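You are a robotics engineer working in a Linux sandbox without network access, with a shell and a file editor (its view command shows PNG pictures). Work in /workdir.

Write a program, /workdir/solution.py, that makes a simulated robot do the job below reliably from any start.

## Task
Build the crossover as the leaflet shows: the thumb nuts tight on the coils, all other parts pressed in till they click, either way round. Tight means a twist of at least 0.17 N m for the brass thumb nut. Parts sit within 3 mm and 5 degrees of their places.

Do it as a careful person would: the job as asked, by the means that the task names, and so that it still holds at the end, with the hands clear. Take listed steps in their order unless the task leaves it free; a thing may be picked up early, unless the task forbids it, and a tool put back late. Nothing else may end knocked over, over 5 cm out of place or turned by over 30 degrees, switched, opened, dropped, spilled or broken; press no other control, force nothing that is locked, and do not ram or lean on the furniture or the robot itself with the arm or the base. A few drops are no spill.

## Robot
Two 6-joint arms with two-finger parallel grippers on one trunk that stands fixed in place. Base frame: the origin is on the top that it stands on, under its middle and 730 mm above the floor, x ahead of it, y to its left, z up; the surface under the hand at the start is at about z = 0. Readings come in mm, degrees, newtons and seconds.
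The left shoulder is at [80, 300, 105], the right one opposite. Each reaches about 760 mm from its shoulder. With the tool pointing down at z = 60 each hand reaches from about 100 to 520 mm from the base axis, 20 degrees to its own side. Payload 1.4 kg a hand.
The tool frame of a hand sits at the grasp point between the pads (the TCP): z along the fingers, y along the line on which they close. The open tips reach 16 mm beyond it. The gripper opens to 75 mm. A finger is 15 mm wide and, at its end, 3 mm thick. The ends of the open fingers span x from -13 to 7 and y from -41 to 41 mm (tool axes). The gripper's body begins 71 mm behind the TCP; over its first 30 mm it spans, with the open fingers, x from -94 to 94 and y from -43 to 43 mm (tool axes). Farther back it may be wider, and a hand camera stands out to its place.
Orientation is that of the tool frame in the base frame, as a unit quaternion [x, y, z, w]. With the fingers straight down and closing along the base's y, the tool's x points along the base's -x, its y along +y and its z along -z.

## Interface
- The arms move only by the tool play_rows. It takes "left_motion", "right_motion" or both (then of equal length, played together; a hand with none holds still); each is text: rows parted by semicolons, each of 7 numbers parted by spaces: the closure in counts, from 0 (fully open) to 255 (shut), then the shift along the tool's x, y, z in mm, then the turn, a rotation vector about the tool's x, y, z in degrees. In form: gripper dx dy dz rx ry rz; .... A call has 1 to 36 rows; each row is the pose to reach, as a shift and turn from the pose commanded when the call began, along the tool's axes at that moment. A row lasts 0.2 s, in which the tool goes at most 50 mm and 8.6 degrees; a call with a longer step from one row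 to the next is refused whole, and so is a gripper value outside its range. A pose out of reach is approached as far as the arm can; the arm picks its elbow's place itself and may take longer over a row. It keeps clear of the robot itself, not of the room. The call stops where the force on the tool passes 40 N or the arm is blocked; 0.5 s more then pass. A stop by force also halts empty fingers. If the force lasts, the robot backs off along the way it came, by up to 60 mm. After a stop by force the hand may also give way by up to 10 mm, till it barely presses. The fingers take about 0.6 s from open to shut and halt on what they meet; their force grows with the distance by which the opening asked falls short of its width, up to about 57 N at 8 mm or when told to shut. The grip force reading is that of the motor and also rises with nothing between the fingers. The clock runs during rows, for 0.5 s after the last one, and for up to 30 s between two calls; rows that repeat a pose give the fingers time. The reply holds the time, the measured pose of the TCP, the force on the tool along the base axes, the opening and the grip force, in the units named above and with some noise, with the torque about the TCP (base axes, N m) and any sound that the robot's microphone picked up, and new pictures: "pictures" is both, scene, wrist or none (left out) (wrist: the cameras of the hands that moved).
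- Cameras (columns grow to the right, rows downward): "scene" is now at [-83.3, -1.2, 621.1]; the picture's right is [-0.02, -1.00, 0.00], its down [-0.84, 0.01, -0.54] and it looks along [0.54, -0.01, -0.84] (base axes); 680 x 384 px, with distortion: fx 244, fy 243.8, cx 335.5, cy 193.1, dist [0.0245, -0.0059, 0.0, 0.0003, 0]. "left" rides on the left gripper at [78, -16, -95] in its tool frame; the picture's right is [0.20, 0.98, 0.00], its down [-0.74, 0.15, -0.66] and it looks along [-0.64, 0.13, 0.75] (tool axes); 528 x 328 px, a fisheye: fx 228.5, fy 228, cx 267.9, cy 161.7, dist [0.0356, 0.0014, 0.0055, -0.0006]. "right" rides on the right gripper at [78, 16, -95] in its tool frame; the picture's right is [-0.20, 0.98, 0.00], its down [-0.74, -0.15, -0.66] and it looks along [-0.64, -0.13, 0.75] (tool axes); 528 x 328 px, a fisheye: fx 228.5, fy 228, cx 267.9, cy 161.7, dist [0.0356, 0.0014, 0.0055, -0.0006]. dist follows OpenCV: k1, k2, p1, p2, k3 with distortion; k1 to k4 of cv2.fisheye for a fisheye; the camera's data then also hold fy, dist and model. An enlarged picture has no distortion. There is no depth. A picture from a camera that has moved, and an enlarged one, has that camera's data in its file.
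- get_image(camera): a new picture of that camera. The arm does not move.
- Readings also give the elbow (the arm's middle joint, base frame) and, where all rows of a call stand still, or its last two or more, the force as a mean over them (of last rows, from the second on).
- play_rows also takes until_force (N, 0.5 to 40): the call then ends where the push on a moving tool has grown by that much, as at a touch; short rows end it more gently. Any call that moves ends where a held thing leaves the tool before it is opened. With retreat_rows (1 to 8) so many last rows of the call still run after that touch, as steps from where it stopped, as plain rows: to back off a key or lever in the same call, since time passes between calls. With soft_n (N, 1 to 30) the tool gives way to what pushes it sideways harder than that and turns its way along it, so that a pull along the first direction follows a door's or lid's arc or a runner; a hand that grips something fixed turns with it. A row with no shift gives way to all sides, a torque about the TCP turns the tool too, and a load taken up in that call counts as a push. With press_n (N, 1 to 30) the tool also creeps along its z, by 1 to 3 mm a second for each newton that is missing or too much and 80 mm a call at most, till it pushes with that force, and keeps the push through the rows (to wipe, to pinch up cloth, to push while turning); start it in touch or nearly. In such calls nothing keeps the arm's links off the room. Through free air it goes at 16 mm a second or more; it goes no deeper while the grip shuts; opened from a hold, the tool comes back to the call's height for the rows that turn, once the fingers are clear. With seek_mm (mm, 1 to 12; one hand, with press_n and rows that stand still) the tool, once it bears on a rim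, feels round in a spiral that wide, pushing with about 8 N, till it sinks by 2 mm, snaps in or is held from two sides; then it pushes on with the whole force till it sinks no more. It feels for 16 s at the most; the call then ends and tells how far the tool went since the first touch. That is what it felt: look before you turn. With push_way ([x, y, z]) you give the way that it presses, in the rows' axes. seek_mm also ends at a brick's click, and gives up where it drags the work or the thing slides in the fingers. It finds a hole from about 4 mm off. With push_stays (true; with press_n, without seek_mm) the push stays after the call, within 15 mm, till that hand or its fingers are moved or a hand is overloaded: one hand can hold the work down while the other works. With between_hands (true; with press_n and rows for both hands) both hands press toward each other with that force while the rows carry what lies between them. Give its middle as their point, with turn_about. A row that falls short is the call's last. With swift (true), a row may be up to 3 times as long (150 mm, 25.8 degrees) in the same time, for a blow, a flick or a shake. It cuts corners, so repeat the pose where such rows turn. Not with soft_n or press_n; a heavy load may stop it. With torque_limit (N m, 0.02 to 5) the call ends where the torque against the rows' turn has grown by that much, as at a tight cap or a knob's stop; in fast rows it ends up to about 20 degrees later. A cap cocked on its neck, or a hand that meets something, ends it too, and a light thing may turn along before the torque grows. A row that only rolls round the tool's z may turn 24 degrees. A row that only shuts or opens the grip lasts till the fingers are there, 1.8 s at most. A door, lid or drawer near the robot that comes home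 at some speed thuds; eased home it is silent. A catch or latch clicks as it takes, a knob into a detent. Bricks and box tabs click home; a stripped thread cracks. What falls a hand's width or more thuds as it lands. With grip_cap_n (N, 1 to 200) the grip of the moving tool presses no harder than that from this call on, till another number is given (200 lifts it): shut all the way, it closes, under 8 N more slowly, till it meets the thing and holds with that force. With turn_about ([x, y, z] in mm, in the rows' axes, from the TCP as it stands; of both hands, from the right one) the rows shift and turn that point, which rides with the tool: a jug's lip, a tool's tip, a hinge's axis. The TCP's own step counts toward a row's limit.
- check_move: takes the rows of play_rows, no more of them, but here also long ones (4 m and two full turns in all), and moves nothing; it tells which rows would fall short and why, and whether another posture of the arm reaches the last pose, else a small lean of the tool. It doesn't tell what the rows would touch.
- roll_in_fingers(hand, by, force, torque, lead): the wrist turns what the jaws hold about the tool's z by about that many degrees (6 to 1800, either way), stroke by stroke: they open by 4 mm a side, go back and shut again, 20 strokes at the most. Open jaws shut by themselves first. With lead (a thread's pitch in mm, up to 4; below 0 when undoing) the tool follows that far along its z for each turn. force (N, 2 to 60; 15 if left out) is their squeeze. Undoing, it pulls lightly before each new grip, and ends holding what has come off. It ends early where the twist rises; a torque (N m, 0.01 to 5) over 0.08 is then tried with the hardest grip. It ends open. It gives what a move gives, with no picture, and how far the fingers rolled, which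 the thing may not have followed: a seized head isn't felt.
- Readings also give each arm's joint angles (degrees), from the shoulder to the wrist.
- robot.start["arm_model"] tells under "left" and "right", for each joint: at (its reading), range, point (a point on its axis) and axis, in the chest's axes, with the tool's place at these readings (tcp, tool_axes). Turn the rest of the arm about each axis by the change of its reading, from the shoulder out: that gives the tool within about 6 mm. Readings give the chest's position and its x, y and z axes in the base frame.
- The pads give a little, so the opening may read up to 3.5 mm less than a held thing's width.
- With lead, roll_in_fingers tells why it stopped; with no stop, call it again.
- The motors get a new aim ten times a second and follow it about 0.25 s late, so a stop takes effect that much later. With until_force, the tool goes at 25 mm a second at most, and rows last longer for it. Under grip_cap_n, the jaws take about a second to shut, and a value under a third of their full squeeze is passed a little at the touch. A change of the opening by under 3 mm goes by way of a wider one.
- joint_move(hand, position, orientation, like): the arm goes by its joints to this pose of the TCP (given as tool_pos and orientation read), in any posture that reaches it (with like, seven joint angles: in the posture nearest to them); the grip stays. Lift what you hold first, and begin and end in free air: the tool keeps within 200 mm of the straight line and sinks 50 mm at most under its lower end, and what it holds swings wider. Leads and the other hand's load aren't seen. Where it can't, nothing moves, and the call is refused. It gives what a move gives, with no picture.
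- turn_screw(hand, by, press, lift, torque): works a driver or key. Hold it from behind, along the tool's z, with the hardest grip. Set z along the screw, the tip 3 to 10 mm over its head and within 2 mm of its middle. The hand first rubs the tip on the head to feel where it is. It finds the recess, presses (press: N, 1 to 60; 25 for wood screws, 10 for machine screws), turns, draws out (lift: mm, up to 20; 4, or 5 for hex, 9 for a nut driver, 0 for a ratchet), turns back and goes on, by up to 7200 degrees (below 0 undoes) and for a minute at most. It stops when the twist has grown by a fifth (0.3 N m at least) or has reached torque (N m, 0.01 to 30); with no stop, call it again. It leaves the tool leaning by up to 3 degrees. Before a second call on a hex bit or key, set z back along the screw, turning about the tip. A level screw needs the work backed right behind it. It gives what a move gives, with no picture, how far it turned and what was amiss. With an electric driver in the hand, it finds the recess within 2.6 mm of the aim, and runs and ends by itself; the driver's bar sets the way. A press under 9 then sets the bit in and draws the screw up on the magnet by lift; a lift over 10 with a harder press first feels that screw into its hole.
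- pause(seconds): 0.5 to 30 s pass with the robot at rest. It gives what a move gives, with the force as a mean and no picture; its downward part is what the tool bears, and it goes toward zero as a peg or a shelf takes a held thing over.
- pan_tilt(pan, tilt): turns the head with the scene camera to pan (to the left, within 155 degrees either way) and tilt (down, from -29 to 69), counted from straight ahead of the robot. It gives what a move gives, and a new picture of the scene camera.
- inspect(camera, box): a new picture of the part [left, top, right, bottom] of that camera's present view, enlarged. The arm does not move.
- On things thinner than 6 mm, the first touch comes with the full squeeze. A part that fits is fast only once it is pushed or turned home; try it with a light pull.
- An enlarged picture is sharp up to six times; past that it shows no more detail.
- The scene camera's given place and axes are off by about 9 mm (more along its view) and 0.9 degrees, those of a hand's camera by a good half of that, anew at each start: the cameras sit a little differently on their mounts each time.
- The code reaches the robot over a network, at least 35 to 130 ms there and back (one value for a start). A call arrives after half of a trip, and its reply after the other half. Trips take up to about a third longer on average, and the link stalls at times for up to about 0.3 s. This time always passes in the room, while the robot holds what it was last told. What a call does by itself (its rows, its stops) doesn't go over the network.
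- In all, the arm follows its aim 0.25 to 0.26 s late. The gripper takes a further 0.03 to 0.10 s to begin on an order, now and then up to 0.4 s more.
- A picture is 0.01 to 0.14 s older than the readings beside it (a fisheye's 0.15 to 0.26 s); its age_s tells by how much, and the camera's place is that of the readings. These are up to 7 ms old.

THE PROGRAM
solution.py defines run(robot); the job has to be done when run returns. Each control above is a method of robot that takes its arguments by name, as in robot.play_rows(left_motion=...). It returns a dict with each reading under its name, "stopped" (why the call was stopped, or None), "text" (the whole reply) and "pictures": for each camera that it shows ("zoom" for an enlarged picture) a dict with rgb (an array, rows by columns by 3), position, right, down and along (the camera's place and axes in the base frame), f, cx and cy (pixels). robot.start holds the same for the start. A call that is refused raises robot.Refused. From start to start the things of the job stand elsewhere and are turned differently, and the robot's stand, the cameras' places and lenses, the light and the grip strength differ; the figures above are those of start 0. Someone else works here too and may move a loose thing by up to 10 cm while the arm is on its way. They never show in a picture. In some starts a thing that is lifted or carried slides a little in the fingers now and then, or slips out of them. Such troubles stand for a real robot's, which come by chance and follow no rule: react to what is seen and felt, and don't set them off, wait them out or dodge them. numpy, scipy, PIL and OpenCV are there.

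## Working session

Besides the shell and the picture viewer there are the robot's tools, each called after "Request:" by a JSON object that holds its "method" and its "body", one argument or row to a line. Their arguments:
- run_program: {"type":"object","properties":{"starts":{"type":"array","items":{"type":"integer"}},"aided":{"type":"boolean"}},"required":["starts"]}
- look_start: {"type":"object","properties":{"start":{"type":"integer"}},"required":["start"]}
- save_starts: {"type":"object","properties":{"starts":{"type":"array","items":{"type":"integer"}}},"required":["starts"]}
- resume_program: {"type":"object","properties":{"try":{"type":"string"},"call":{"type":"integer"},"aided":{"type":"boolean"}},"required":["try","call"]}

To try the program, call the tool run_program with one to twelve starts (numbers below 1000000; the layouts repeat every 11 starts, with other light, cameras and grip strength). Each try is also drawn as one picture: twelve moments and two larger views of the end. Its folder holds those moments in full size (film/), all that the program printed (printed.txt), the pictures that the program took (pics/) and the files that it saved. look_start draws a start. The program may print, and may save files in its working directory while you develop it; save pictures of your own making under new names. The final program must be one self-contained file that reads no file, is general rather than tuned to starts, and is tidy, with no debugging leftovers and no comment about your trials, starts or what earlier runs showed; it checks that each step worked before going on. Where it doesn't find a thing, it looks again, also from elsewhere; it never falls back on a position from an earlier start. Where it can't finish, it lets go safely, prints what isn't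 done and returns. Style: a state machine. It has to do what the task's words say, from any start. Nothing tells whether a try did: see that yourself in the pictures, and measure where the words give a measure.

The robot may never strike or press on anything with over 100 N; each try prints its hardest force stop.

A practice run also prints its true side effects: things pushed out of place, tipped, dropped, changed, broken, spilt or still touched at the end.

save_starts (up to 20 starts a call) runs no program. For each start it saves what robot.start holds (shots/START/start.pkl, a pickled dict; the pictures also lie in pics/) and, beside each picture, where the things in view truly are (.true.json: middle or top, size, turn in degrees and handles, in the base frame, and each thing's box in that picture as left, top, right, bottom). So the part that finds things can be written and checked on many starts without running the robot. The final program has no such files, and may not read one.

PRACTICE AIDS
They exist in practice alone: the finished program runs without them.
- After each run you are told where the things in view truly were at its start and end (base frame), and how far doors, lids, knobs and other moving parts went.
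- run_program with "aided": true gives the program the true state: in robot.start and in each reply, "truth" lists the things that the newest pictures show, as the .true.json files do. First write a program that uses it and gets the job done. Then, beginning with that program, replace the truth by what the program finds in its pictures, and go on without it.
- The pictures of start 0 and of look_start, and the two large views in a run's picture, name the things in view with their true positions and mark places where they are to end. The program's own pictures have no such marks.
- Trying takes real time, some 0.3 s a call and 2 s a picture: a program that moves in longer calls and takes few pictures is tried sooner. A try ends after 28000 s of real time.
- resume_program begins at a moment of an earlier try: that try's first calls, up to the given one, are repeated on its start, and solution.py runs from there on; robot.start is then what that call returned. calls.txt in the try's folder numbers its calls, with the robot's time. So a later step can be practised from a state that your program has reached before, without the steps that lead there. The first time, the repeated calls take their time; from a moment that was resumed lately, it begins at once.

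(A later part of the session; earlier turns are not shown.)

```bash
cd /workdir && cat src/f_room.py src/g_arm.py src/h_planner.py src/i_head.py
```

```text
# ----------------------------------------------------------------------------
# The hand's shape, and the room that there is for it.
# ----------------------------------------------------------------------------

TIP, FULL_OPENING = 16.0, 75.0
FINGER_SECTIONS = np.array([  # z, back x, front x, thickness
    (TIP, -1.4, 2.2, 0.3), (15, -4.7, 7, 2.8), (0, -19.9, 7, 5), (-11, -28.6, 7, 6.4), (-60, -67.5, 7, 23)])
PALM = [box("finger", (77, 200), -80, -57, (-31.5, 0))]


def finger_solids(opening):
    """Both fingers in the tool's frame, from the tips backwards."""
    def corners(section, side):
        z, back, front, thickness = section
        inner = opening / 2 + 0.036 * (TIP - z)
        return [(x, side * y, z) for x, depth in ((back, min(thickness, 2)), (front, thickness))
                for y in (inner, inner + depth)]

    return [Hull("finger", corners(a, side) + corners(b, side))
            for a, b in zip(FINGER_SECTIONS, FINGER_SECTIONS[1:]) for side in (-1, 1)]


def lattice(low, high, spacing):
    """Points that fill a box, its corners included."""
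    ticks = [np.linspace(a, b, int(np.ceil((b - a) / spacing)) + 1) for a, b in zip(low, high)]
    return np.stack(np.meshgrid(*ticks), -1).reshape(-1, len(low))


@functools.cache
def hand_points(opening, camera):
    """Points on the hand and along its camera's line of sight, in the tool's frame."""
    camera, fingers = np.array(camera), []
    for z in (TIP, 14.5, 10, 5, -1, -7, -13, -21, -31, -44, -58):
        back, front, thickness = (np.interp(-z, -FINGER_SECTIONS[:, 0], FINGER_SECTIONS[:, i]) for i in (1, 2, 3))
        outer = opening / 2 + 0.036 * (TIP - z) + thickness
        fingers.append(lattice((back, opening / 2, z), (front, outer, z), 6.5 - 0.16 * z))
    fingers = np.vstack(fingers)
    return np.vstack([fingers, fingers * (1, -1, 1),
                      lattice((-94, -43, -71), (5, 43, -71), 15), lattice((-94, -43, -101), (5, 43, -101), 45),
                      lattice((-80, -35, -220), (-10, 35, -140), 80),
                      lattice(camera + (-12, -16, -26), camera + (22, 16, 8), 17),
                      np.linspace(camera, camera / 5, 10)])


def furniture_solids():
    """What stands round the table: a workbench, a case, the robot's mast and the arms' bases."""
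    return [box("wood", (600, 300), TABLE_TOP, 92, (-212, 522)), box("black", (400, 300), TABLE_TOP, 150, (335, -563)),
            Drum("black", 55, TABLE_TOP, 600, (-362, -55)),
            *(Drum("black", 60, TABLE_TOP, 170, (-297, y)) for y in (235, -365)),
            *(box("black", (90, 200), TABLE_TOP, 0, (-297, y)) for y in (235, -365))]


class Room:
    """A height map of all that the hands must keep clear of."""

    CELL = 2.0
    LOW, HIGH = np.array([-480, -660]), np.array([420, 620])

    def __init__(self, fixed):
        self.fixed = np.full(((self.HIGH - self.LOW) / self.CELL).astype(int), TABLE_TOP, np.float32)
        for body in [*fixed, Body(furniture_solids(), np.eye(4))]:
            self._paint(self.fixed, body)
        self.furnish([])

    def _paint(self, heights, body):
        for solid in body.solids:
            cells = np.clip((apply(body.pose, solid.points)[:, :2] - self.LOW) // self.CELL, 0, np.array(heights.shape) - 1)
            cells = lattice(cells.min(0), cells.max(0), 1).round().astype(int)
            points = np.c_[self.LOW + self.CELL * (cells + 0.5), np.zeros(len(cells))]
            eye = points.mean(0) + 5e4 * Z
            rays = unit(points - eye)
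            depth = cast([Body([solid], body.pose)], eye, rays)[0]
            heights[tuple(cells.T)] = np.maximum(heights[tuple(cells.T)], eye[2] + depth * rays[:, 2])

    def furnish(self, parts):
        """Put these parts on the map in place of the earlier ones."""
        heights = self.fixed.copy()
        for part in parts:
            self._paint(heights, part)
        self.maps = [cv2.dilate(heights, cv2.getStructuringElement(cv2.MORPH_ELLIPSE, (size, size))) for size in (3, 9)]

    def clearance(self, poses, points):
        """Least height of a body's points over the map at each pose, with a narrow and a wide berth sideways."""
        to_cells = np.diag([1 / self.CELL, 1 / self.CELL, 1, 1]) @ shift(*-self.LOW)
        points = np.c_[points, np.ones(len(points))].T.astype(np.float32)
        x, y, z = (to_cells @ poses)[:, :3].swapaxes(0, 1).astype(np.float32) @ points
        cells = x.astype(np.int32) * self.fixed.shape[1] + y.astype(np.int32)
        return np.array([(z - heights.take(cells, mode="clip")).min(-1) for heights in self.maps])


# ----------------------------------------------------------------------------
# The arms. Their readings are off by degrees, so each is calibrated against the
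# board, and from then on is told where to go in the board's frame.
# ----------------------------------------------------------------------------

class Trouble(Exception):
    """A step did not work."""


class Calibration:
    """Where the tool truly is for given joint readings.

    The rows of its values are the joints' offsets, their flex under gravity,
    their play under gravity and under friction, and errors of the base and the tool.
    """

    USUAL = np.array([[0] * 6, [0, 0.6, 0.2, 0.4, 0.3, 0], [0, 0, 0, 0.1, 0.2, 0], [0] * 6,
                      [0, 0, 0, 0, -0.5, 0], [-0.85, 0, 0.2, 0, -1.15, 0]])
    SPREADS = np.array([[2.5] * 6, [1.5] * 6, [0.3] * 6, [0.15] * 6,
                        [15, 15, 8, 0.3, 0.3, 1.5], [1, 1, 1, 0.4, 0.4, 0.4]])
    MASS_CENTRE = (-30, 0, -90)

    def __init__(self, kinematics, mount):
        self.kinematics, self.mount = kinematics, mount
        self.base, self.residual = np.eye(4), np.eye(4)
        self.values, self.usual_bend = self.USUAL, np.zeros(6)
        self.samples = []

    def _bend(self, joints, play, values):
        load = -self.kinematics.levers(joints, self.MASS_CENTRE)[..., 2] / 300
        return values[0] + values[1] * load + values[2] * np.tanh(30 * load) + values[3] * play

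    def _model(self, joints, play, values):
        bent = self.kinematics.tool(joints + self._bend(joints, play, values))
        return self.base @ motion(values[4]) @ bent @ motion(values[5])

    def tool(self, joints, play=0.0):
        return self.residual @ self._model(joints, play, self.values)

    def joints(self, tools, play=0.0, rounds=3):
        """The readings at which the tool truly has these poses."""
        base = self.residual @ self.base @ motion(self.values[4])
        bent = self.kinematics.solve(inverse(base) @ tools @ inverse(motion(self.values[5])))
        joints = bent - self.usual_bend
        for _ in range(rounds):
            joints = bent - self._bend(joints, play, self.values)
        return joints

    def add(self, joints, play, camera):
        """Fit the values anew with one more pose of the camera."""
        self.samples.append((joints, play, camera))
        joints, play, cameras = (np.array(column) for column in zip(*self.samples))
        seen = self.mount @ inverse(cameras)

        def misfit(flat):
            values = flat.reshape(6, 6)
            errors = step_of(seen @ self._model(joints, play, values)) / np.repeat((0.6, 0.2), 3)
            return np.r_[errors.ravel(), ((values - self.USUAL) / self.SPREADS).ravel()]

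        fit = least_squares(misfit, self.values.ravel(), x_scale=self.SPREADS.ravel(), loss="soft_l1",
                            f_scale=2.5, max_nfev=10)
        self.values = fit.x.reshape(6, 6)
        self.usual_bend = self._bend(joints, play, self.values).mean(0)
        log('  calib', np.abs(fit.fun[:-36].reshape(-1, 6)).max(0) * np.repeat((0.6, 0.2), 3))  #DEV


class Arm:
    """One arm with its gripper and its camera."""

    PARK = np.array([0, -50, 110, 50, 90, 0.0])
    STIFFNESS = np.array([80, 80, 80, 9, 10, 8.0])  # N m to the radian
    FRICTION = np.array([0.15, 0.15, 0.28, 0.23, 0.15, 0.15])  # degrees by which a joint trails its command
    PLAY = 0.13

    def __init__(self, robot, hand):
        start = robot.start
        self.robot, self.hand = robot, hand
        self.kinematics = Kinematics(start["arm_model"][hand],
                                     pose(np.array(start["chest axes"]).T, start["chest position"]))
        self.lens, self.light = start["pictures"][hand], 0.0
        self.command = self._measured(start)
        self.drawn_mount = inverse(self.command) @ camera_pose(self.lens)
        self.calibration = Calibration(self.kinematics, self.drawn_mount)
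        self.joints = self.aim = self.kinematics.solve(self.command)
        self.play, self.sag = np.zeros((2, 6))
        self.closure, self.parked, self.clicked = 0.0, False, False
        self._note(start)

    def _measured(self, reply):
        return pose(Rotation.from_quat(reply[f"{self.hand}_orientation"]).as_matrix(), reply[f"{self.hand}_tool_pos"])

    def _play_at(self, joints):
        return np.clip(self.play + (joints - self.joints) / self.PLAY, -1, 1)

    def _note(self, reply):
        joints = self.kinematics.solve(self._measured(reply))
        self.play, self.joints = self._play_at(joints), joints
        self.opening = reply[f"{self.hand}_gripper_width"]
        self.moment = np.array(reply[f"{self.hand}_moment"])
        self.stopped = reply.get("stopped")
        self.clicked |= "snap" in str(reply.get("heard"))

    @property
    def tool(self):
        return self.calibration.tool(self.joints, self.play)

    @property
    def goal(self):
        """The pose that it was last sent to."""
        return self.calibration.tool(self.aim, self.play)

    @property
    def camera(self):
        return self.tool @ self.calibration.mount

    def find_mount(self, views):
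        """Place the camera on the hand by the fingers, which alone stay sharp in the mean of its pictures."""
        views = [view for view in views if view.f == views[0].f and (view.middle == views[0].middle).all()]
        grey = np.mean([view.rgb for view in views], axis=0).max(-1)
        tool = pose(DOWN, (0, 0, 100))
        view = View(dict(rgb=np.dstack([grey] * 3), f=views[0].f, cx=views[0].middle[0], cy=views[0].middle[1]),
                    tool @ self.drawn_mount)
        fingers, others = finger_solids(self.opening), [Body(PALM, tool), Body([box("mat", (1e4, 1e4), -1, 0)], np.eye(4))]
        guess = search_pose(view, [tool], fingers, others, 36, 2, 5)
        fit = fit_pose(view, Body(fingers, guess), others, information(6, 0.3), (2, 1.3, 0.8), 4, tool)
        log('  fingers', round(fit.support, 2), step_of(inverse(view.pose) @ fit.pose))  #DEV
        if fit.support > 0.6:
            self.calibration.mount = inverse(fit.pose) @ view.pose
        return fit.support > 0.6

    def points(self, opening):
        return hand_points(round(min(opening, FULL_OPENING)), tuple(self.calibration.mount[:3, 3].round()))

    def margin(self, tools):
        return self.kinematics.margin(self.calibration.joints(tools, rounds=0))

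    def rows(self, path, reach=40.0, swing=8.0):
        """Joint angles along a path, so spaced that no row goes or turns too far."""
        rows = []
        for start, end in zip(path, path[1:]):
            shares = np.linspace(0, 1, 17)
            tools = self.kinematics.tool(start + shares[:, None] * (end - start))
            steps = step_of(inverse(tools[:-1]) @ tools[1:])
            length = np.r_[0, np.cumsum(np.maximum(norm(steps[:, :3]) / reach, norm(steps[:, 3:]) / swing))]
            marks = np.linspace(0, length[-1], max(1, int(np.ceil(length[-1]))) + 1)[1:]
            rows += [start + share * (end - start) for share in np.interp(marks, length, shares)]
        return rows

    def send(self, rows, closures=None, **options):
        """Play rows of commanded joint angles."""
        tools = self.kinematics.tool(np.clip(rows, self.kinematics.low + 0.2, self.kinematics.high - 0.2))
        closures = np.broadcast_to(self.closure if closures is None else closures, len(rows))
        self.parked = False
        for batch in np.array_split(np.arange(len(rows)), -(-len(rows) // 36)):
            table = np.c_[closures[batch], step_of(inverse(self.command) @ tools[batch])]
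            text = ";".join(" ".join(f"{number:.3f}" for number in row) for row in table)
            reply = self.robot.play_rows(**{f"{self.hand}_motion": text}, **options)
            self._note(reply)
            self.closure, self.command = closures[batch[-1]], tools[batch[-1]]
            track(self, reply)  #DEV
            if self.stopped or any("out of reach" in key for key in reply):
                self.command, self.aim = self._measured(reply), self.joints
                self.stopped = self.stopped or "out of reach"
                return

    def follow(self, path, push=0.0, free=True):
        """Go through these joint readings, then push down with so many newtons.

        In free air, a share of what is left of the way is taken as sag and made up for from then on.
        """
        path = np.array(path)
        if np.isnan(path).any():
            raise Trouble("a pose is out of reach")
        path = np.clip(path, self.kinematics.low + 1, self.kinematics.high - 1)
        way = path[-1] - self.joints
        lead = self.sag + np.clip(0.8 * way, -self.FRICTION, self.FRICTION)
        load = np.degrees(-self.kinematics.levers(path[-1], (0, 0, TIP))[:, 2] / 1000 / self.STIFFNESS)
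        forces = np.linspace(0, push, int(np.ceil(push / 3)) + 1)[1:, None]
        rows = self.rows([self.kinematics.solve(self.command), *(path + lead), *(path[-1] + lead + forces * load)])
        self.aim = path[-1]
        self.send(rows + rows[-1:])
        if self.stopped:
            raise Trouble(f"the {self.hand} arm was stopped: {self.stopped}")
        if free and not push:
            gain = np.interp(np.abs(way).max(), (3, 15), (0.4, 0.7))
            self.sag = np.clip(self.sag + gain * np.clip(self.aim - self.joints, -2, 2), -3, 3)

    def glide(self, tool, speed=100.0, **options):
        """Go straight to a pose, at so many mm a second."""
        start = self.goal
        count = int(norm(tool[:3, 3] - start[:3, 3]) / (0.2 * speed)) + 1
        tools = np.array([blend(start, tool, (step + 1) / count) for step in range(count)])
        play = self._play_at(self.calibration.joints(tool, self.play))
        self.follow(self.calibration.joints(tools, play), **options)

    def settle(self, tool, within, speed=100.0):
        """Go to a pose in free air and correct till the readings agree."""
        for _ in range(3):
            self.glide(tool, speed)
            if norm((self.tool - tool)[:3, 3]) < within:
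                break

    def twist(self, path, limit=None):
        """Turn along a path of joint readings: swiftly, or slowly till the twist reaches a limit."""
        rows = path + self.sag
        if limit:
            self.send([*rows, rows[-1]], torque_limit=limit)
        else:
            self.send([*rows[1:-1:2], rows[-1], rows[-1]], swift=True)
< truncated lines 302-310 >
...joints, drawing the arm up and in as far as it takes to stay clear."""
        best = None
        for share in (0, 0.08, 0.16, 0.3, 0.5):
            ends = np.array([self.joints, joints])
            drawn = ends + share * (self.PARK - ends) * (0, 1, 1, 0, 0, 0)
            path = np.array([ends[0], *drawn, ends[1]] if share else ends)
            room_left = room.clearance(self.calibration.tool(np.array([ends[0], *self.rows(path, 10, 4)])), points)[1]
            spare = room_left.min() - min(20, room_left[0] - 2, room_left[-1] - 2)
            if best is None or spare > best[0] + 2:
                best = spare, path
            if spare >= 0:
                break
        log('  travel', self.hand, 'share', share, 'spare', round(best[0], 1))  #DEV
        self.follow(best[1][1:])

    def park(self, room=None):
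        """Rest high up, out of the way of the other arm and of the scene camera."""
        if self.parked:
            return
        self.calibration.residual = np.eye(4)
        if room:
            self.travel(self.PARK, room, self.points(self.opening))
        else:
            self.follow([self.PARK])
        self.command = self.kinematics.tool(self.PARK + self.sag)
        self._note(self.robot.joint_move(
            hand=self.hand, position=self.command[:3, 3].tolist(),
            orientation=Rotation.from_matrix(self.command[:3, :3]).as_quat().tolist()))
        self.parked = True

    @staticmethod
    def closure_for(opening):
        return float(np.clip(255 * (1 - opening / FULL_OPENING), 0, 255))

    def grip(self, opening):
        """Open or shut the fingers where they are."""
        self.send([self.kinematics.solve(self.command)], self.closure_for(opening))

    def look(self, point, radius):
        """An enlarged picture of what lies within a radius of a point."""
        local = apply(inverse(self.camera), point)
        centre = np.array([self.lens["cx"], self.lens["cy"]])
        middle = centre + self.lens["f"] * np.radians(angle_between(local, Z)) * unit(local[:2])
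        size = np.array(self.lens["rgb"].shape[1::-1])
        half = np.clip(self.lens["f"] * np.arctan(radius / norm(local)), 44, size.min() / 2)
        middle = np.clip(middle, half, size - half)
        reply = self.robot.inspect(camera=self.hand, box=[int(edge) for edge in (*(middle - half), *(middle + half))])
        return View(reply["pictures"]["zoom"], self.camera, self.light)


# ----------------------------------------------------------------------------
# Planning grasps. A part that no single grasp takes from where it lies to its
# place is put down on the mat on the way, turned as needed, for a new grasp.
# ----------------------------------------------------------------------------

@dataclass
class Move:
    """One carry: who grasps the part how, and the pose that it is taken to."""
    arm: Arm
    tool: np.ndarray
    width: float
    opening: float
    target: np.ndarray
    final: bool
    cost: float


class Planner:
    PITCH_STEP = 7.5
    PITCHES = np.arange(-180, 180, PITCH_STEP)
    DEPTHS = np.array([4.5, 3, 1.5, 0, -2])  # of the fingertips beyond the part's middle
    DEPTH_COSTS = np.array([0, 0.1, 0.25, 0.5, 1.5])
    TIPPING_COSTS = {0: 0.0, 1: 0.8, -1: 0.8, 2: 2.5, -2: 2.5}  # for letting go so many pitch steps off level
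    REGRASP_COST = 5.0
    WIDE, NARROW = 15.0, 6.0  # what the fingers open beyond a part's width to take it and to leave it
    SQUEEZES = [(WIDE, 2.0, 0.0), (9.0, 1.0, 3.0), (6.0, -1.5, 12.0)]  # spare opening, least clearance, cost
    LIFT = 50.0
    SPOTS = [(x, y) for x, ys in ((-126, (-55, 20, -130, 100, -210)), (-40, (230, -230)), (60, (230, -230)),
                                  (126, (-55, 40, -150)), (-100, (300, -300))) for y in ys]

    def __init__(self, arms, room):
        self.arms, self.room = arms, room

    @classmethod
    @functools.cache
    def grasps(cls, kind):
        """The widths across which a part can be held, and tool poses in its frame by width, pitch and depth."""
        middle = shift(z=kind.handle)
        frames = [(kind.size[1], middle), (kind.size[0], middle @ spin(z=90)), (kind.size[2], spin(x=90))]
        widths, frames = zip(*frames[::1 + kind.round])
        return widths, np.array([[[frame @ spin(y=180 + pitch) @ shift(z=depth - TIP) for depth in cls.DEPTHS]
                                  for pitch in cls.PITCHES] for frame in frames])

    def rate(self, arm, tools, opening, lift, exact=False, least=2.0, spare=6.0):
        """The cost of having the hand at each of these poses and lifting it from there; infinite where it can't.

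        Exact work asks for an upright hand and a steep view. least is the clearance that the hand needs,
        spare the angle that its joints must keep from their limits.
        """
        costs = np.full(tools.shape[:-2], np.inf)
        sight = -tools[..., 2, :3] @ arm.calibration.mount[:3, 2]
        chosen = (tools[..., 2, 2] < -0.6) & (sight > (0.42 if exact else 0.12))
        if not chosen.any():
            return costs
        tools = tools[chosen]
        margin = np.minimum(arm.margin(tools), arm.margin(shift(z=lift) @ tools))
        wrists = (tools @ (-40, 0, -140, 1))[:, :2]
        for other in self.arms:
            if other is not arm:
                margin[norm(wrists - other.calibration.tool(other.PARK)[:2, 3]) < 205] = -1
        tight, roomy = np.full((2, len(tools)), -np.inf)
        reachable = margin > spare
        tight[reachable], roomy[reachable] = self.room.clearance(tools[reachable], arm.points(opening))
        tilt, slant, lean = np.degrees([np.arccos(np.minimum(-tools[:, 2, 2], 1)), np.arccos(np.minimum(sight[chosen], 1)),
                                        np.arcsin(np.clip(tools[:, 2, 1], -1, 1))])
        cost = ((tilt / (19 if exact else 32)) ** 2 + (np.maximum(slant - 48, 0) / 16) ** 2 + (lean / 20) ** 2
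                + (np.maximum(14 - margin, 0) / 10) ** 2 + np.clip(4 - tight, 0, 2) / 3 + np.clip(3 - roomy, 0, 9) / 6)
        costs[chosen] = np.where(tight >= least, cost, np.inf)
        return costs

    def options(self, kind, matrix, spare, lift, exact=False, least=2.0, stay=0.0):
        """For a part at a pose, the best tool pose and its cost by arm, closing axis, pitch and depth.

        stay weighs how far the arm would have to go from where it is.
        """
        widths, grasps = self.grasps(kind)
        tools = matrix @ kind.symmetries[:, None, None, None] @ grasps
        costs = np.array([np.stack([self.rate(arm, tools[:, axis], width + spare, lift, exact, least)
                                    for axis, width in enumerate(widths)], 1) for arm in self.arms])
        if stay:
            for arm, cost in zip(self.arms, costs):
                finite = np.isfinite(cost)
                way = np.abs(arm.calibration.joints(tools[finite], rounds=0) - arm.joints).max(-1)
                cost[finite] += stay * np.minimum(np.nan_to_num(way, nan=180) / 30, 1 + 0.5 * arm.parked)
        best = costs.argmin(1)
        return tools[(best, *np.indices(best.shape)[1:])], costs.min(1)

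    def spots(self, kind, others):
        """Spots on the mat with room for a part."""
        return [spot for spot in self.SPOTS
                if all(norm(other.position[:2] - spot) > kind.bound + other.kind.bound + 12 for other in others)]

    def plan(self, part, places, others, stay, failures=()):
        """The next move that takes a part towards one of these places, and that place."""
        kind = part.kind
        tools, takings = map(np.array, zip(*(self.options(kind, part.pose, spare, self.LIFT, least=least, stay=stay)
                                             for spare, least, _ in self.SQUEEZES)))
        takings += np.reshape(self.SQUEEZES, (-1, 1, 1, 1, 1, 3))[..., 2]
        for failed in failures:
            takings += 3 * (np.abs(tools - failed)[..., :3, :3].max((-1, -2)) < 0.3)
        holding = self.DEPTH_COSTS + 1.2 * np.arange(takings.shape[2])[:, None, None]
        taking = takings.min(0) + holding
        goals = np.array([self.options(kind, place.pose, self.NARROW, place.hover, True)[1] for place in places])
        finishing = goals.min(0)
        onward, rests = finishing, []
        if (taking + finishing).min() > self.REGRASP_COST:
            rests = [shift(*spot, MAT_TOP + kind.below(rest)) @ rest
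                     for spot in self.spots(kind, others)[:9] for rest in kind.rests(30)]
            level = np.array([self.options(kind, rest, self.WIDE, self.LIFT)[1] for rest in rests])
            leaving = np.array([np.roll(level, -steps, axis=3) + cost for steps, cost in self.TIPPING_COSTS.items()])
            for _ in range(3):
                ahead = (level + holding + onward).reshape(len(rests), -1).min(1)
                detours = leaving + self.REGRASP_COST + ahead[:, None, None, None, None]
                onward = np.minimum(finishing, detours.min((0, 1)))
        total = taking + onward
        grasp = np.unravel_index(total.argmin(), total.shape)
        if not np.isfinite(total[grasp]):
            return None, None
        arm, axis, pitch, depth = grasp
        place = places[goals[(slice(None), *grasp)].argmin()]
        squeeze, width = takings[(slice(None), *grasp)].argmin(), self.grasps(kind)[0][axis]
        move = Move(self.arms[arm], tools[(squeeze, *grasp)], width, width + self.SQUEEZES[squeeze][0],
                    place.pose, True, total[grasp])
        if onward[grasp] < finishing[grasp]:
            tipping, rest = np.unravel_index(detours[(..., *grasp)].argmin(), detours.shape[:2])
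            pitch = (pitch + list(self.TIPPING_COSTS)[tipping]) % len(self.PITCHES)
            tool = self.options(kind, rests[rest], self.WIDE, self.LIFT)[0][arm, axis, pitch, depth]
            target = tool @ inverse(move.tool) @ part.pose
            move.target, move.final = shift(z=MAT_TOP + kind.below(target) - target[2, 3]) @ target, False
        return move, place

    def stroke(self, place, opening):
        """The arm and the tool poses for the longest clockwise stroke round a nut's axis."""
        turns = np.array([spin(z=-angle) for angle in np.arange(0, 720, self.PITCH_STEP)])
        best, found = -np.inf, (None, None)
        for arm, pitch in itertools.product(self.arms, np.flatnonzero(np.abs(self.PITCHES) < 25)):
            tools = place.pose @ turns @ self.grasps(place.kind)[1][0, pitch, 0]
            costs = self.rate(arm, tools, opening, place.hover, True)
            runs, count = ndimage.label(np.isfinite(costs))
            for run in (np.flatnonzero(runs == number + 1) for number in range(count)):
                merit = len(run) - 3 * costs[run].mean() - 2 * arm.parked
                if 8 < len(run) <= len(turns) / 2 and merit > best:
                    best, found = merit, (arm, tools[run])
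        return found


# ----------------------------------------------------------------------------
# The scene camera, which finds the board and gives the overview of the table.
# ----------------------------------------------------------------------------

class Head:
    GAZES = [(0, 48), (14, 52), (-14, 52)]

    def __init__(self, robot):
        self.robot = robot
        self.base = None  # the robot's base in the board's frame

    def overview(self, gaze):
        """A sharp picture of the whole table, with the camera placed by the board and the mat."""
        pan, tilt = self.GAZES[gaze % len(self.GAZES)]
        picture = self.robot.pan_tilt(pan=pan, tilt=tilt)["pictures"]["scene"]
        base = self._green_patch(View(picture, camera_pose(picture))) if self.base is None else self.base
        self.wide = View(picture, base @ camera_pose(picture))
        corners = self.wide.project(lattice((-245, -435, TABLE_TOP), (255, 395, 22), 1000))
        low, high = corners.min(0), corners.max(0)
        size = ((high - low)[1] / 2 + 4) * self.wide.size / self.wide.size[1]
        tiles = [self._enlarged((low + high) / 2 + (size - 4) * (column, row), size)
                 for row in (-0.5, 0.5) for column in (-1, 0, 1)]
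        view = View(mosaic(tiles), self.wide.pose)
        table = [Body(TABLE, np.eye(4))]
        guess = search_pose(view, [spin(z=angle) for angle in (-3, 0, 3)], BOARD, [Body(MAT, np.eye(4))], 66, 3, 14)
        fit = fit_pose(view, Body(BOARD + MAT, guess), table, information(20, 1.5), (3, 3, 2, 1), 9)
        log('  overview', round(fit.support, 2), step_of(fit.pose))  #DEV
        if fit.support < 0.55:
            raise Trouble("the board does not show in the scene picture")
        view.pose = inverse(fit.pose) @ view.pose
        if self.base is None:
            ray = View(picture, camera_pose(picture)).rays(self.wide.project(fit.pose[:3, 3]))
            middle = picture["position"] + ray * (-TABLE_TOP - picture["position"][2]) / ray[2]
            self.base = inverse(shift(*middle) @ spin(z=turn_vector(inverse(base) @ fit.pose)[2]))
        self.wide.pose = view.pose
        view.light = view.light_on_mat([Body(BOARD + GROUND, np.eye(4))])
        return view

    def _enlarged(self, middle, size):
        middle = np.clip(middle, size / 2, self.wide.size - size / 2)
        box = [int(edge) for edge in (*(middle - size / 2), *(middle + size / 2))]
        return self.robot.inspect(camera="scene", box=box)["pictures"]["zoom"]

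    @staticmethod
    def _green_patch(view):
        """The base's pose as judged from the largest patch of the board's green."""
        green = likelihoods(view.colours.reshape(-1, 3)).argmax(1)
        green = np.isin(green, [MATERIALS.index(name) for name in ("board", "trace", "green")]).reshape(view.size[::-1])
        rays = view.rays(pixel_grid((0, 0), view.size, 1))
        patches, count = ndimage.label(ndimage.binary_closing(green & (rays[..., 2] < -0.4)))
        if not count:
            raise Trouble("the board does not show in the scene picture")
        rays = rays[patches == np.bincount(patches[patches > 0]).argmax()]
        points = view.eye + rays * (-TABLE_TOP - view.eye[2]) / rays[:, 2:]
        middle, sides, angle = cv2.minAreaRect(points[:, :2].astype(np.float32))
        return inverse(shift(*middle, -TABLE_TOP) @ spin(z=wrap(angle + 90 * (sides[0] > sides[1]), 180)))

    def leaflet(self):
        """The leaflet, which stands behind the mat."""
        picture = self._enlarged(self.wide.project((283, -25, 107)), self.wide.f * self.wide.size / self.wide.size[0])
        view, ground = View(picture, self.wide.pose), [Body(GROUND, np.eye(4))]
        guesses = [shift(205, y, TABLE_TOP) @ spin(z=angle) for y in (-45, 45) for angle in (-4, 0, 4)]
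        guess = search_pose(view, guesses, LEAFLET, ground, 50, 2)
        guess = view.slide(guess, 0, TABLE_TOP)
        fit = fit_pose(view, Body(LEAFLET, guess), ground, information((30, 30, 0.1), (0.05, 0.05, 5)), (3, 3, 2, 1))
        log('  leaflet', round(fit.support, 2), step_of(fit.pose))  #DEV
        return Body(LEAFLET, fit.pose)
```

```bash
cd /workdir && sed -n 1,330p src/j_job.py
```

```text
# ----------------------------------------------------------------------------
# The job. Each state does one step, checks it and returns the next state.
# ----------------------------------------------------------------------------

def raised(tool, height):
    """The tool drawn back upwards within the plane of its fingers."""
    return shift(*(height * unit(Z - tool[2, 1] * tool[:3, 1]))) @ tool


class Job:
    MOST_FAILURES = 8
    NUT_PITCH, NUT_TURNS, NUT_OPENING = 1.0, 6.0, 42.0
    NUT_BEARS, NUT_TIGHT = 0.14, 0.32  # twists in N m

    def __init__(self, robot):
        self.robot = robot
        self.head = Head(robot)
        self.arms = [Arm(robot, hand) for hand in HANDS]
        self.fixed = [Body(BOARD, np.eye(4)), Body(GROUND, np.eye(4))]
        self.room = self.planner = None
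        self.loose, self.fitted, self.slack = [], {}, None  # slack: the place of a nut that is yet to be tightened
        self.part = self.place = self.move = None
        self.held, self.engaged = None, False  # the held part's pose in the tool; whether it is in its socket
        self.counts, self.failed_grasps, self.misses = Counter(), [], []

    def run(self):
        state = self.survey
        while state:
            log(f'[{state.__name__}]', clock(self))  #DEV
            try:
                state = state()
            except (Trouble, self.robot.Refused) as trouble:
                print(f"{state.__name__}: {trouble}")
                log('TROUBLE', trouble)  #DEV
                if state == self.stop:
                    break
                state = self.stop if self.count("failures") > self.MOST_FAILURES else self.recover
        for place in self.todo:
            print(f"Not done: the {place.kind.name} at {place.at} is not fitted.")
        if self.slack:
            print(f"Not done: the thumb nut at {self.slack.at} is not tight.")

    def count(self, name):
        self.counts[name] += 1
        return self.counts[name]

    @property
    def todo(self):
        return [place for place in PLACES if place not in self.fitted]

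    @property
    def arm(self):
        return self.move.arm

    def others(self):
        """All parts but the one at hand."""
        return [part for part in (*self.loose, *self.fitted.values()) if part is not self.part]

    def give_way(self, arm):
        for other in self.arms:
            if other is not arm:
                other.park(self.room)

    def travel(self, arm, tool, opening):
        self.give_way(arm)
        load = np.zeros((0, 3)) if self.held is None else apply(self.held, self.part.kind.points)
        arm.calibration.residual = np.eye(4)
        arm.travel(arm.calibration.joints(tool), self.room, np.vstack([arm.points(opening), load]))

    # -- Seeing with a hand's camera -------------------------------------------

    def surroundings(self, arm, view):
        """What a hand's camera may see besides the board: the ground, the parts and the hand."""
        tool = view.pose @ inverse(arm.calibration.mount)
        carried = [] if self.held is None else [Body(self.part.solids, tool @ self.held)]
        return [*self.fixed[1:], *self.others(), Body(finger_solids(arm.opening) + PALM, tool), *carried]

    def register(self, arm, view, guess, prior, stages):
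        """Correct the pose of a hand's camera by the board's edges."""
        view.pose = inverse(guess) @ view.pose
        for steps in stages:
            fit = fit_pose(view, self.fixed[0], self.surroundings(arm, view), prior, steps, 6)
            view.pose = inverse(fit.pose) @ view.pose
        log('  register', round(fit.support, 2), round(fit.evidence), difference(view.pose, arm.camera, arm.tool[:3, 3]))  #DEV
        keep('board', view, self.fixed[0], self.surroundings(arm, view), fit.support)  #DEV
        return fit.support > 0.47

    def sight_board(self, arm, point):
        """Take a picture of the board round a point and take out what is left of the arm's error there."""
        for radius, reach in ((62, 4.5), (110, 14)):
            view = arm.look(point, radius)
            guess = search_pose(view, [np.eye(4)], BOARD, self.surroundings(arm, view), reach * view.scale(point), 2.5)
            if self.register(arm, view, guess, information(2.5, 0.35, about=point), ((2.5, 1.5), (1.0,))):
                arm.calibration.residual = view.pose @ inverse(arm.camera) @ arm.calibration.residual
                return view
        raise Trouble("the board does not show in the hand's picture")

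    def sight_part(self, arm, kind, point, radius):
        """The loose part of this kind that a hand's camera shows near a point, if any."""
        view = arm.look(point, radius)
        scenery = [self.fixed[0], *self.surroundings(arm, view)]
        finder = Finder(view, scenery, point, 1.5)
        spots = finder.spots(kind)
        found = finder.find(kind, 1, spots[norm((spots - point)[:, :2]) < radius][:3])
        keep('look', view, found[0] if found else None, scenery, bool(found))  #DEV
        for part in found:
            grounded = finder.settle(kind, part.pose, self.fixed)
            log('  size cue', kind.name, (part.pose - grounded)[:3, 3])  #DEV
            part.pose = blend(grounded, part.pose, 0.6)
            return part

    def sight_near(self, arm, view, expected, sway):
        """Fit the part at hand where it is expected or, if that is clearly better, slid or turned in the fingers."""
        kind, centre = self.part.kind, expected[:3, 3]
        tool = view.pose @ inverse(arm.calibration.mount)
        others = near(view, [*self.fixed, *self.others(), Body(finger_solids(arm.opening), tool)],
                      centre, 2.5 * kind.bound)
        scale = view.scale(centre)
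        steps = np.maximum(scale * np.array([0.7, 0.45, 0.25, 0.15]), 0.8)

        def fit(pitches, spread):
            guesses = [nudge(expected, np.r_[0, 0, 0, pitch * tool[:3, 1]], centre) for pitch in pitches]
            start = search_pose(view, guesses or [expected], kind.solids, others,
                                11 * scale * bool(guesses), 0.6 * scale, 1.5 * scale)
            prior = information(1.0, spread, tool[:3, :3])
            return fit_pose(view, Body(kind.solids, start), others, prior, steps, 0.7 * scale)

        fits = [fit((), 0.05), fit((0,), 0.05), fit(range(-24, 25, 8), sway)]
        best = fits[np.argmax([fit.evidence / scale - doubt for fit, doubt in zip(fits, (0, 5, 15))])]
        log('  near', [f'{f.support:.2f}/{f.evidence / scale:.0f}' for f in fits], 'moved', difference(fits[0].pose, expected, centre)[:3] @ tool[:3, :3], 'turned', difference(fits[2].pose, expected, centre)[3:] @ tool[:3, :3], 'SLID' * (best is fits[1]) + 'TURNED' * (best is fits[2]))  #DEV
        keep('held', view, Body(kind.solids, best.pose), others, best.support)  #DEV
        if best.support < 0.4:
            raise Trouble(f"the {kind.name} does not show where it should")
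        return best.pose

    def sight_held(self, view, level=None):
        """See how the held part lies in the fingers.

        One picture tells little of its distance. That follows from the height at which it is known to
        stand or, in free air, from the fact that a part which slides goes straight down.
        """
        tool = view.pose @ inverse(self.arm.calibration.mount)
        expected = tool @ self.held
        seen = self.sight_near(self.arm, view, expected, (0.5, 6, 0.5))
        seen = self.plumb(view, seen, expected) if level is None else view.slide(seen, 0, level)
        log('  held', *(difference(seen, expected, expected[:3, 3]).reshape(2, 3)))  #DEV
        self.held = inverse(tool) @ seen

    @staticmethod
    def plumb(view, seen, model):
        """A pose moved along the line of sight till it is as nearly above or below a model as can be."""
        ray, gap = seen[:3, 3] - view.eye, (model - seen)[:2, 3]
        return shift(*(ray * (gap @ ray[:2]) / (ray[:2] @ ray[:2]))) @ seen

    def check_grip(self, arm, width):
        if not -4 < arm.opening - width < 2:
            raise Trouble(f"the fingers are {arm.opening:.0f} mm apart on a part {width:.0f} mm wide")

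    # -- Finding things --------------------------------------------------------

    def survey(self):
        """Find the loose parts with the scene camera."""
        self.part = None
        self.give_way(None)
        view = self.head.overview(self.count("surveys") - 1)
        if self.room is None:
            self.fixed.append(self.head.leaflet())
            self.room = Room(self.fixed)
            self.planner = Planner(self.arms, self.room)
        finder = Finder(view, [*self.fixed, *self.fitted.values()], np.zeros(3), 0.1)
        self.loose = finder.find_all([place.kind for place in self.todo])
        log('  found', len(self.loose), 'of', len(self.todo), [(p.kind.name, p.position.round().tolist()) for p in self.loose])  #DEV
        keep('scene', view, None, [], True)  #DEV
        self.room.furnish(self.others())
        return self.calibrate

    def viewpoints(self, arm, targets, distance):
        """Poses in free air from which a hand's camera is aimed at one of these points."""
        aim = inverse(shift(z=distance)) @ inverse(arm.calibration.mount)
        tools = np.array([shift(*target) @ spin(z=heading) @ spin(y=180 + pitch) @ spin(x=lean)
                          @ pose(arm.calibration.mount[:3, :3]) @ aim
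                          for target in targets for heading in range(0, 360, 20)
                          for pitch in (-10, 12, 34) for lean in (-20, 0, 20)])
        costs = self.planner.rate(arm, tools, FULL_OPENING, 10, least=36)
        return tools[np.isfinite(costs) & (arm.margin(tools) > 12)]

    def calibrate(self):
        """Calibrate each arm from a few widely different views of the board."""
        for arm in self.arms:
            calibration = arm.calibration
            if len(calibration.samples) >= 7:
                continue
            calibration.base = self.head.base
            side = np.sign((calibration.base @ np.r_[arm.kinematics.base, 1])[1])
            tools = self.viewpoints(arm, [(x, side * y, 0) for x in (-30, 20) for y in (-40, 30, 95)], 235)
            joints = calibration.joints(tools) * (2.5, 1.5, 1.5, 1.5, 1.5, 0.7)
            chosen = [norm(joints - joints.mean(0)).argmin()]
            for _ in range(11):
                chosen.append(norm(joints[:, None] - joints[chosen]).min(1).argmax())
            chosen[1:7] = sorted(chosen[1:7], key=lambda index: joints[index, 5])
            views, mounted = [], False
            for tool in tools[chosen]:
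                if len(calibration.samples) < 7:
                    self.travel(arm, tool, FULL_OPENING)
                    views.append(arm.look(apply(arm.camera, (0, -12, 235)), 160))
                    mounted |= arm.find_mount(views)
                    self.add_sample(arm, views[-1])
            arm.light = np.median([view.light_on_mat([self.fixed[0], *self.surroundings(arm, view)]) for view in views], 0)
            log('  values', arm.hand, step_of(calibration.mount), '\n', calibration.values)  #DEV
            if len(calibration.samples) < 7 or not mounted:
                calibration.samples = []
                raise Trouble(f"the {arm.hand} hand's camera does not show the board and the fingers")
        return self.choose

    def add_sample(self, arm, view):
        view.pose = arm.camera
        guesses = [nudge(np.eye(4), np.r_[0, 0, 0, angle * view.pose[:3, 2]], view.eye) for angle in (-4, 0, 4)]
        guess = search_pose(view, guesses, BOARD, self.surroundings(arm, view), 45 if arm.calibration.samples else 84, 3)
        if self.register(arm, view, guess, information(20, 3), ((3, 3, 2), (1.3, 0.8))):
            arm.calibration.add(arm.joints, arm.play, view.pose)

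    def search(self):
        """Look for a missing part from elsewhere: with the head turned, then with the hands' cameras."""
        searches, kind = self.count("searches"), self.todo[0].kind
        if searches > 4:
            print(f"There is no {kind.name} that a hand can take.")
            return self.stop
        if searches != 3:
            return self.survey
        self.part = None
        for arm, side in zip(self.arms, (1, -1)):
            for x, y in ((-160, 60), (-130, 300), (20, 320), (170, 280), (140, 80), (0, 60)):
                target = np.array([x, side * y, MAT_TOP])
                tools = self.viewpoints(arm, [target], 270)
                if len(tools):
                    self.travel(arm, tools[self.planner.rate(arm, tools, FULL_OPENING, 10).argmin()], FULL_OPENING)
                    part = self.sight_part(arm, kind, target, 170)
                    if part:
                        self.loose.append(part)
                        return self.choose
        return self.survey

    # -- Picking up ------------------------------------------------------------

    def plan(self, part, stay):
        self.part = part
        self.room.furnish(self.others())
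        places = [place for place in self.todo if place.kind is part.kind]
        move, place = self.planner.plan(part, places, self.others(), stay, self.failed_grasps)
        log('  plan', part.kind.name, step_of(part.pose).round(), move and f'{move.arm.hand} {move.width} {move.opening} {step_of(move.tool @ spin(y=180)).round()} cost {move.cost:.1f} {move.final} {step_of(move.target).round()}')  #DEV
        return move, place

    def choose(self):
        """Of the parts that come next in the leaflet, take the one that is easiest."""
        if self.slack:
            return self.tighten
        if not self.todo:
            return self.verify
        plans = [(*self.plan(part, 0.4), part) for part in self.loose if part.kind is self.todo[0].kind]
        plans = [plan for plan in plans if plan[0]]
        if not plans:
            return self.search
        self.move, self.place, self.part = min(plans, key=lambda plan: plan[0].cost)
        self.counts["looks"] = self.counts["regrips"] = 0
        return self.look

    def look(self):
        """Go above the part, find it from close by and plan again."""
        arm, part = self.arm, self.part
        self.room.furnish([part, *self.others()])
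        arm.closure = arm.closure_for(self.move.opening)
        above = raised(self.move.tool, Planner.LIFT)
        self.travel(arm, above, self.move.opening)
        seen = (self.sight_part(arm, part.kind, part.position, part.kind.bound + 26)
                or self.sight_part(arm, part.kind, part.position, 130))
        if not seen:
            raise Trouble(f"the {part.kind.name} is not where it was")
        log('  seen', round(seen.support, 2), round(seen.colour, 2), seen.position - part.position, 'tilt', round(part.kind.tilt(seen.pose), 1))  #DEV
        moved = norm(seen.position - part.position)
        part.pose = part.kind.twin(seen.pose, part.pose)
        looks = self.count("looks")
        move, place = self.plan(part, 1.5 * looks)
        if move is None or looks > 5:
            raise Trouble(f"there is no grasp for the {part.kind.name}")
        self.move, self.place = move, place
        change = difference(raised(move.tool, Planner.LIFT), above, above[:3, 3])
        return self.grasp if move.arm is arm and moved < 15 and norm(change[3:]) < 32 else self.look

    def grasp(self):
        """Take the part, and see how it lies in the fingers before it leaves the ground."""
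        arm, move, part = self.arm, self.move, self.part
        self.failed_grasps.append(move.tool)
        arm.closure = arm.closure_for(move.opening)
        if norm(turn_vector(inverse(arm.goal) @ move.tool)) > 6:
            arm.glide(raised(move.tool, Planner.LIFT))
        arm.settle(raised(move.tool, part.kind.bound + 4), 1.5)
        arm.settle(move.tool, 1.2, 60)
        arm.grip(0)
        self.check_grip(arm, move.width)
        self.held = inverse(move.tool) @ part.pose
        self.held[[0, 2], 3] = apply(inverse(arm.tool), part.position)[[0, 2]]
        self.sight_held(arm.look(part.position, part.kind.bound + 9), part.position[2])
        arm.glide(raised(arm.goal, Planner.LIFT))
        self.check_grip(arm, move.width)
        return self.carry if move.final else self.set_down

    def set_down(self):
        """Leave the part on the mat for a new grasp."""
        arm, move, part = self.arm, self.move, self.part
        self.travel(arm, shift(z=Planner.LIFT - 10) @ move.target @ inverse(self.held), move.width)
        self.check_grip(arm, move.width)
        self.sight_held(arm.look(move.target[:3, 3] + (Planner.LIFT - 10) * Z, part.kind.bound + 12))
        self.put(move.target)
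        self.failed_grasps.pop()
        if self.count("regrasps") > 5:
            raise Trouble(f"the {part.kind.name} does not come to lie as it should")
        return self.choose

    def put(self, target):
        """Lower the held part on to the mat and let go of it."""
        arm, tool = self.arm, target @ inverse(self.held)
        arm.settle(shift(z=6) @ tool, 2.0)
        arm.glide(shift(z=-0.5) @ tool, 25, free=False)
        arm.grip(self.move.width + Planner.WIDE)
        self.held = None
        self.part.pose = self.part.kind.levelled(target, MAT_TOP)
        arm.glide(raised(tool, Planner.LIFT))
```

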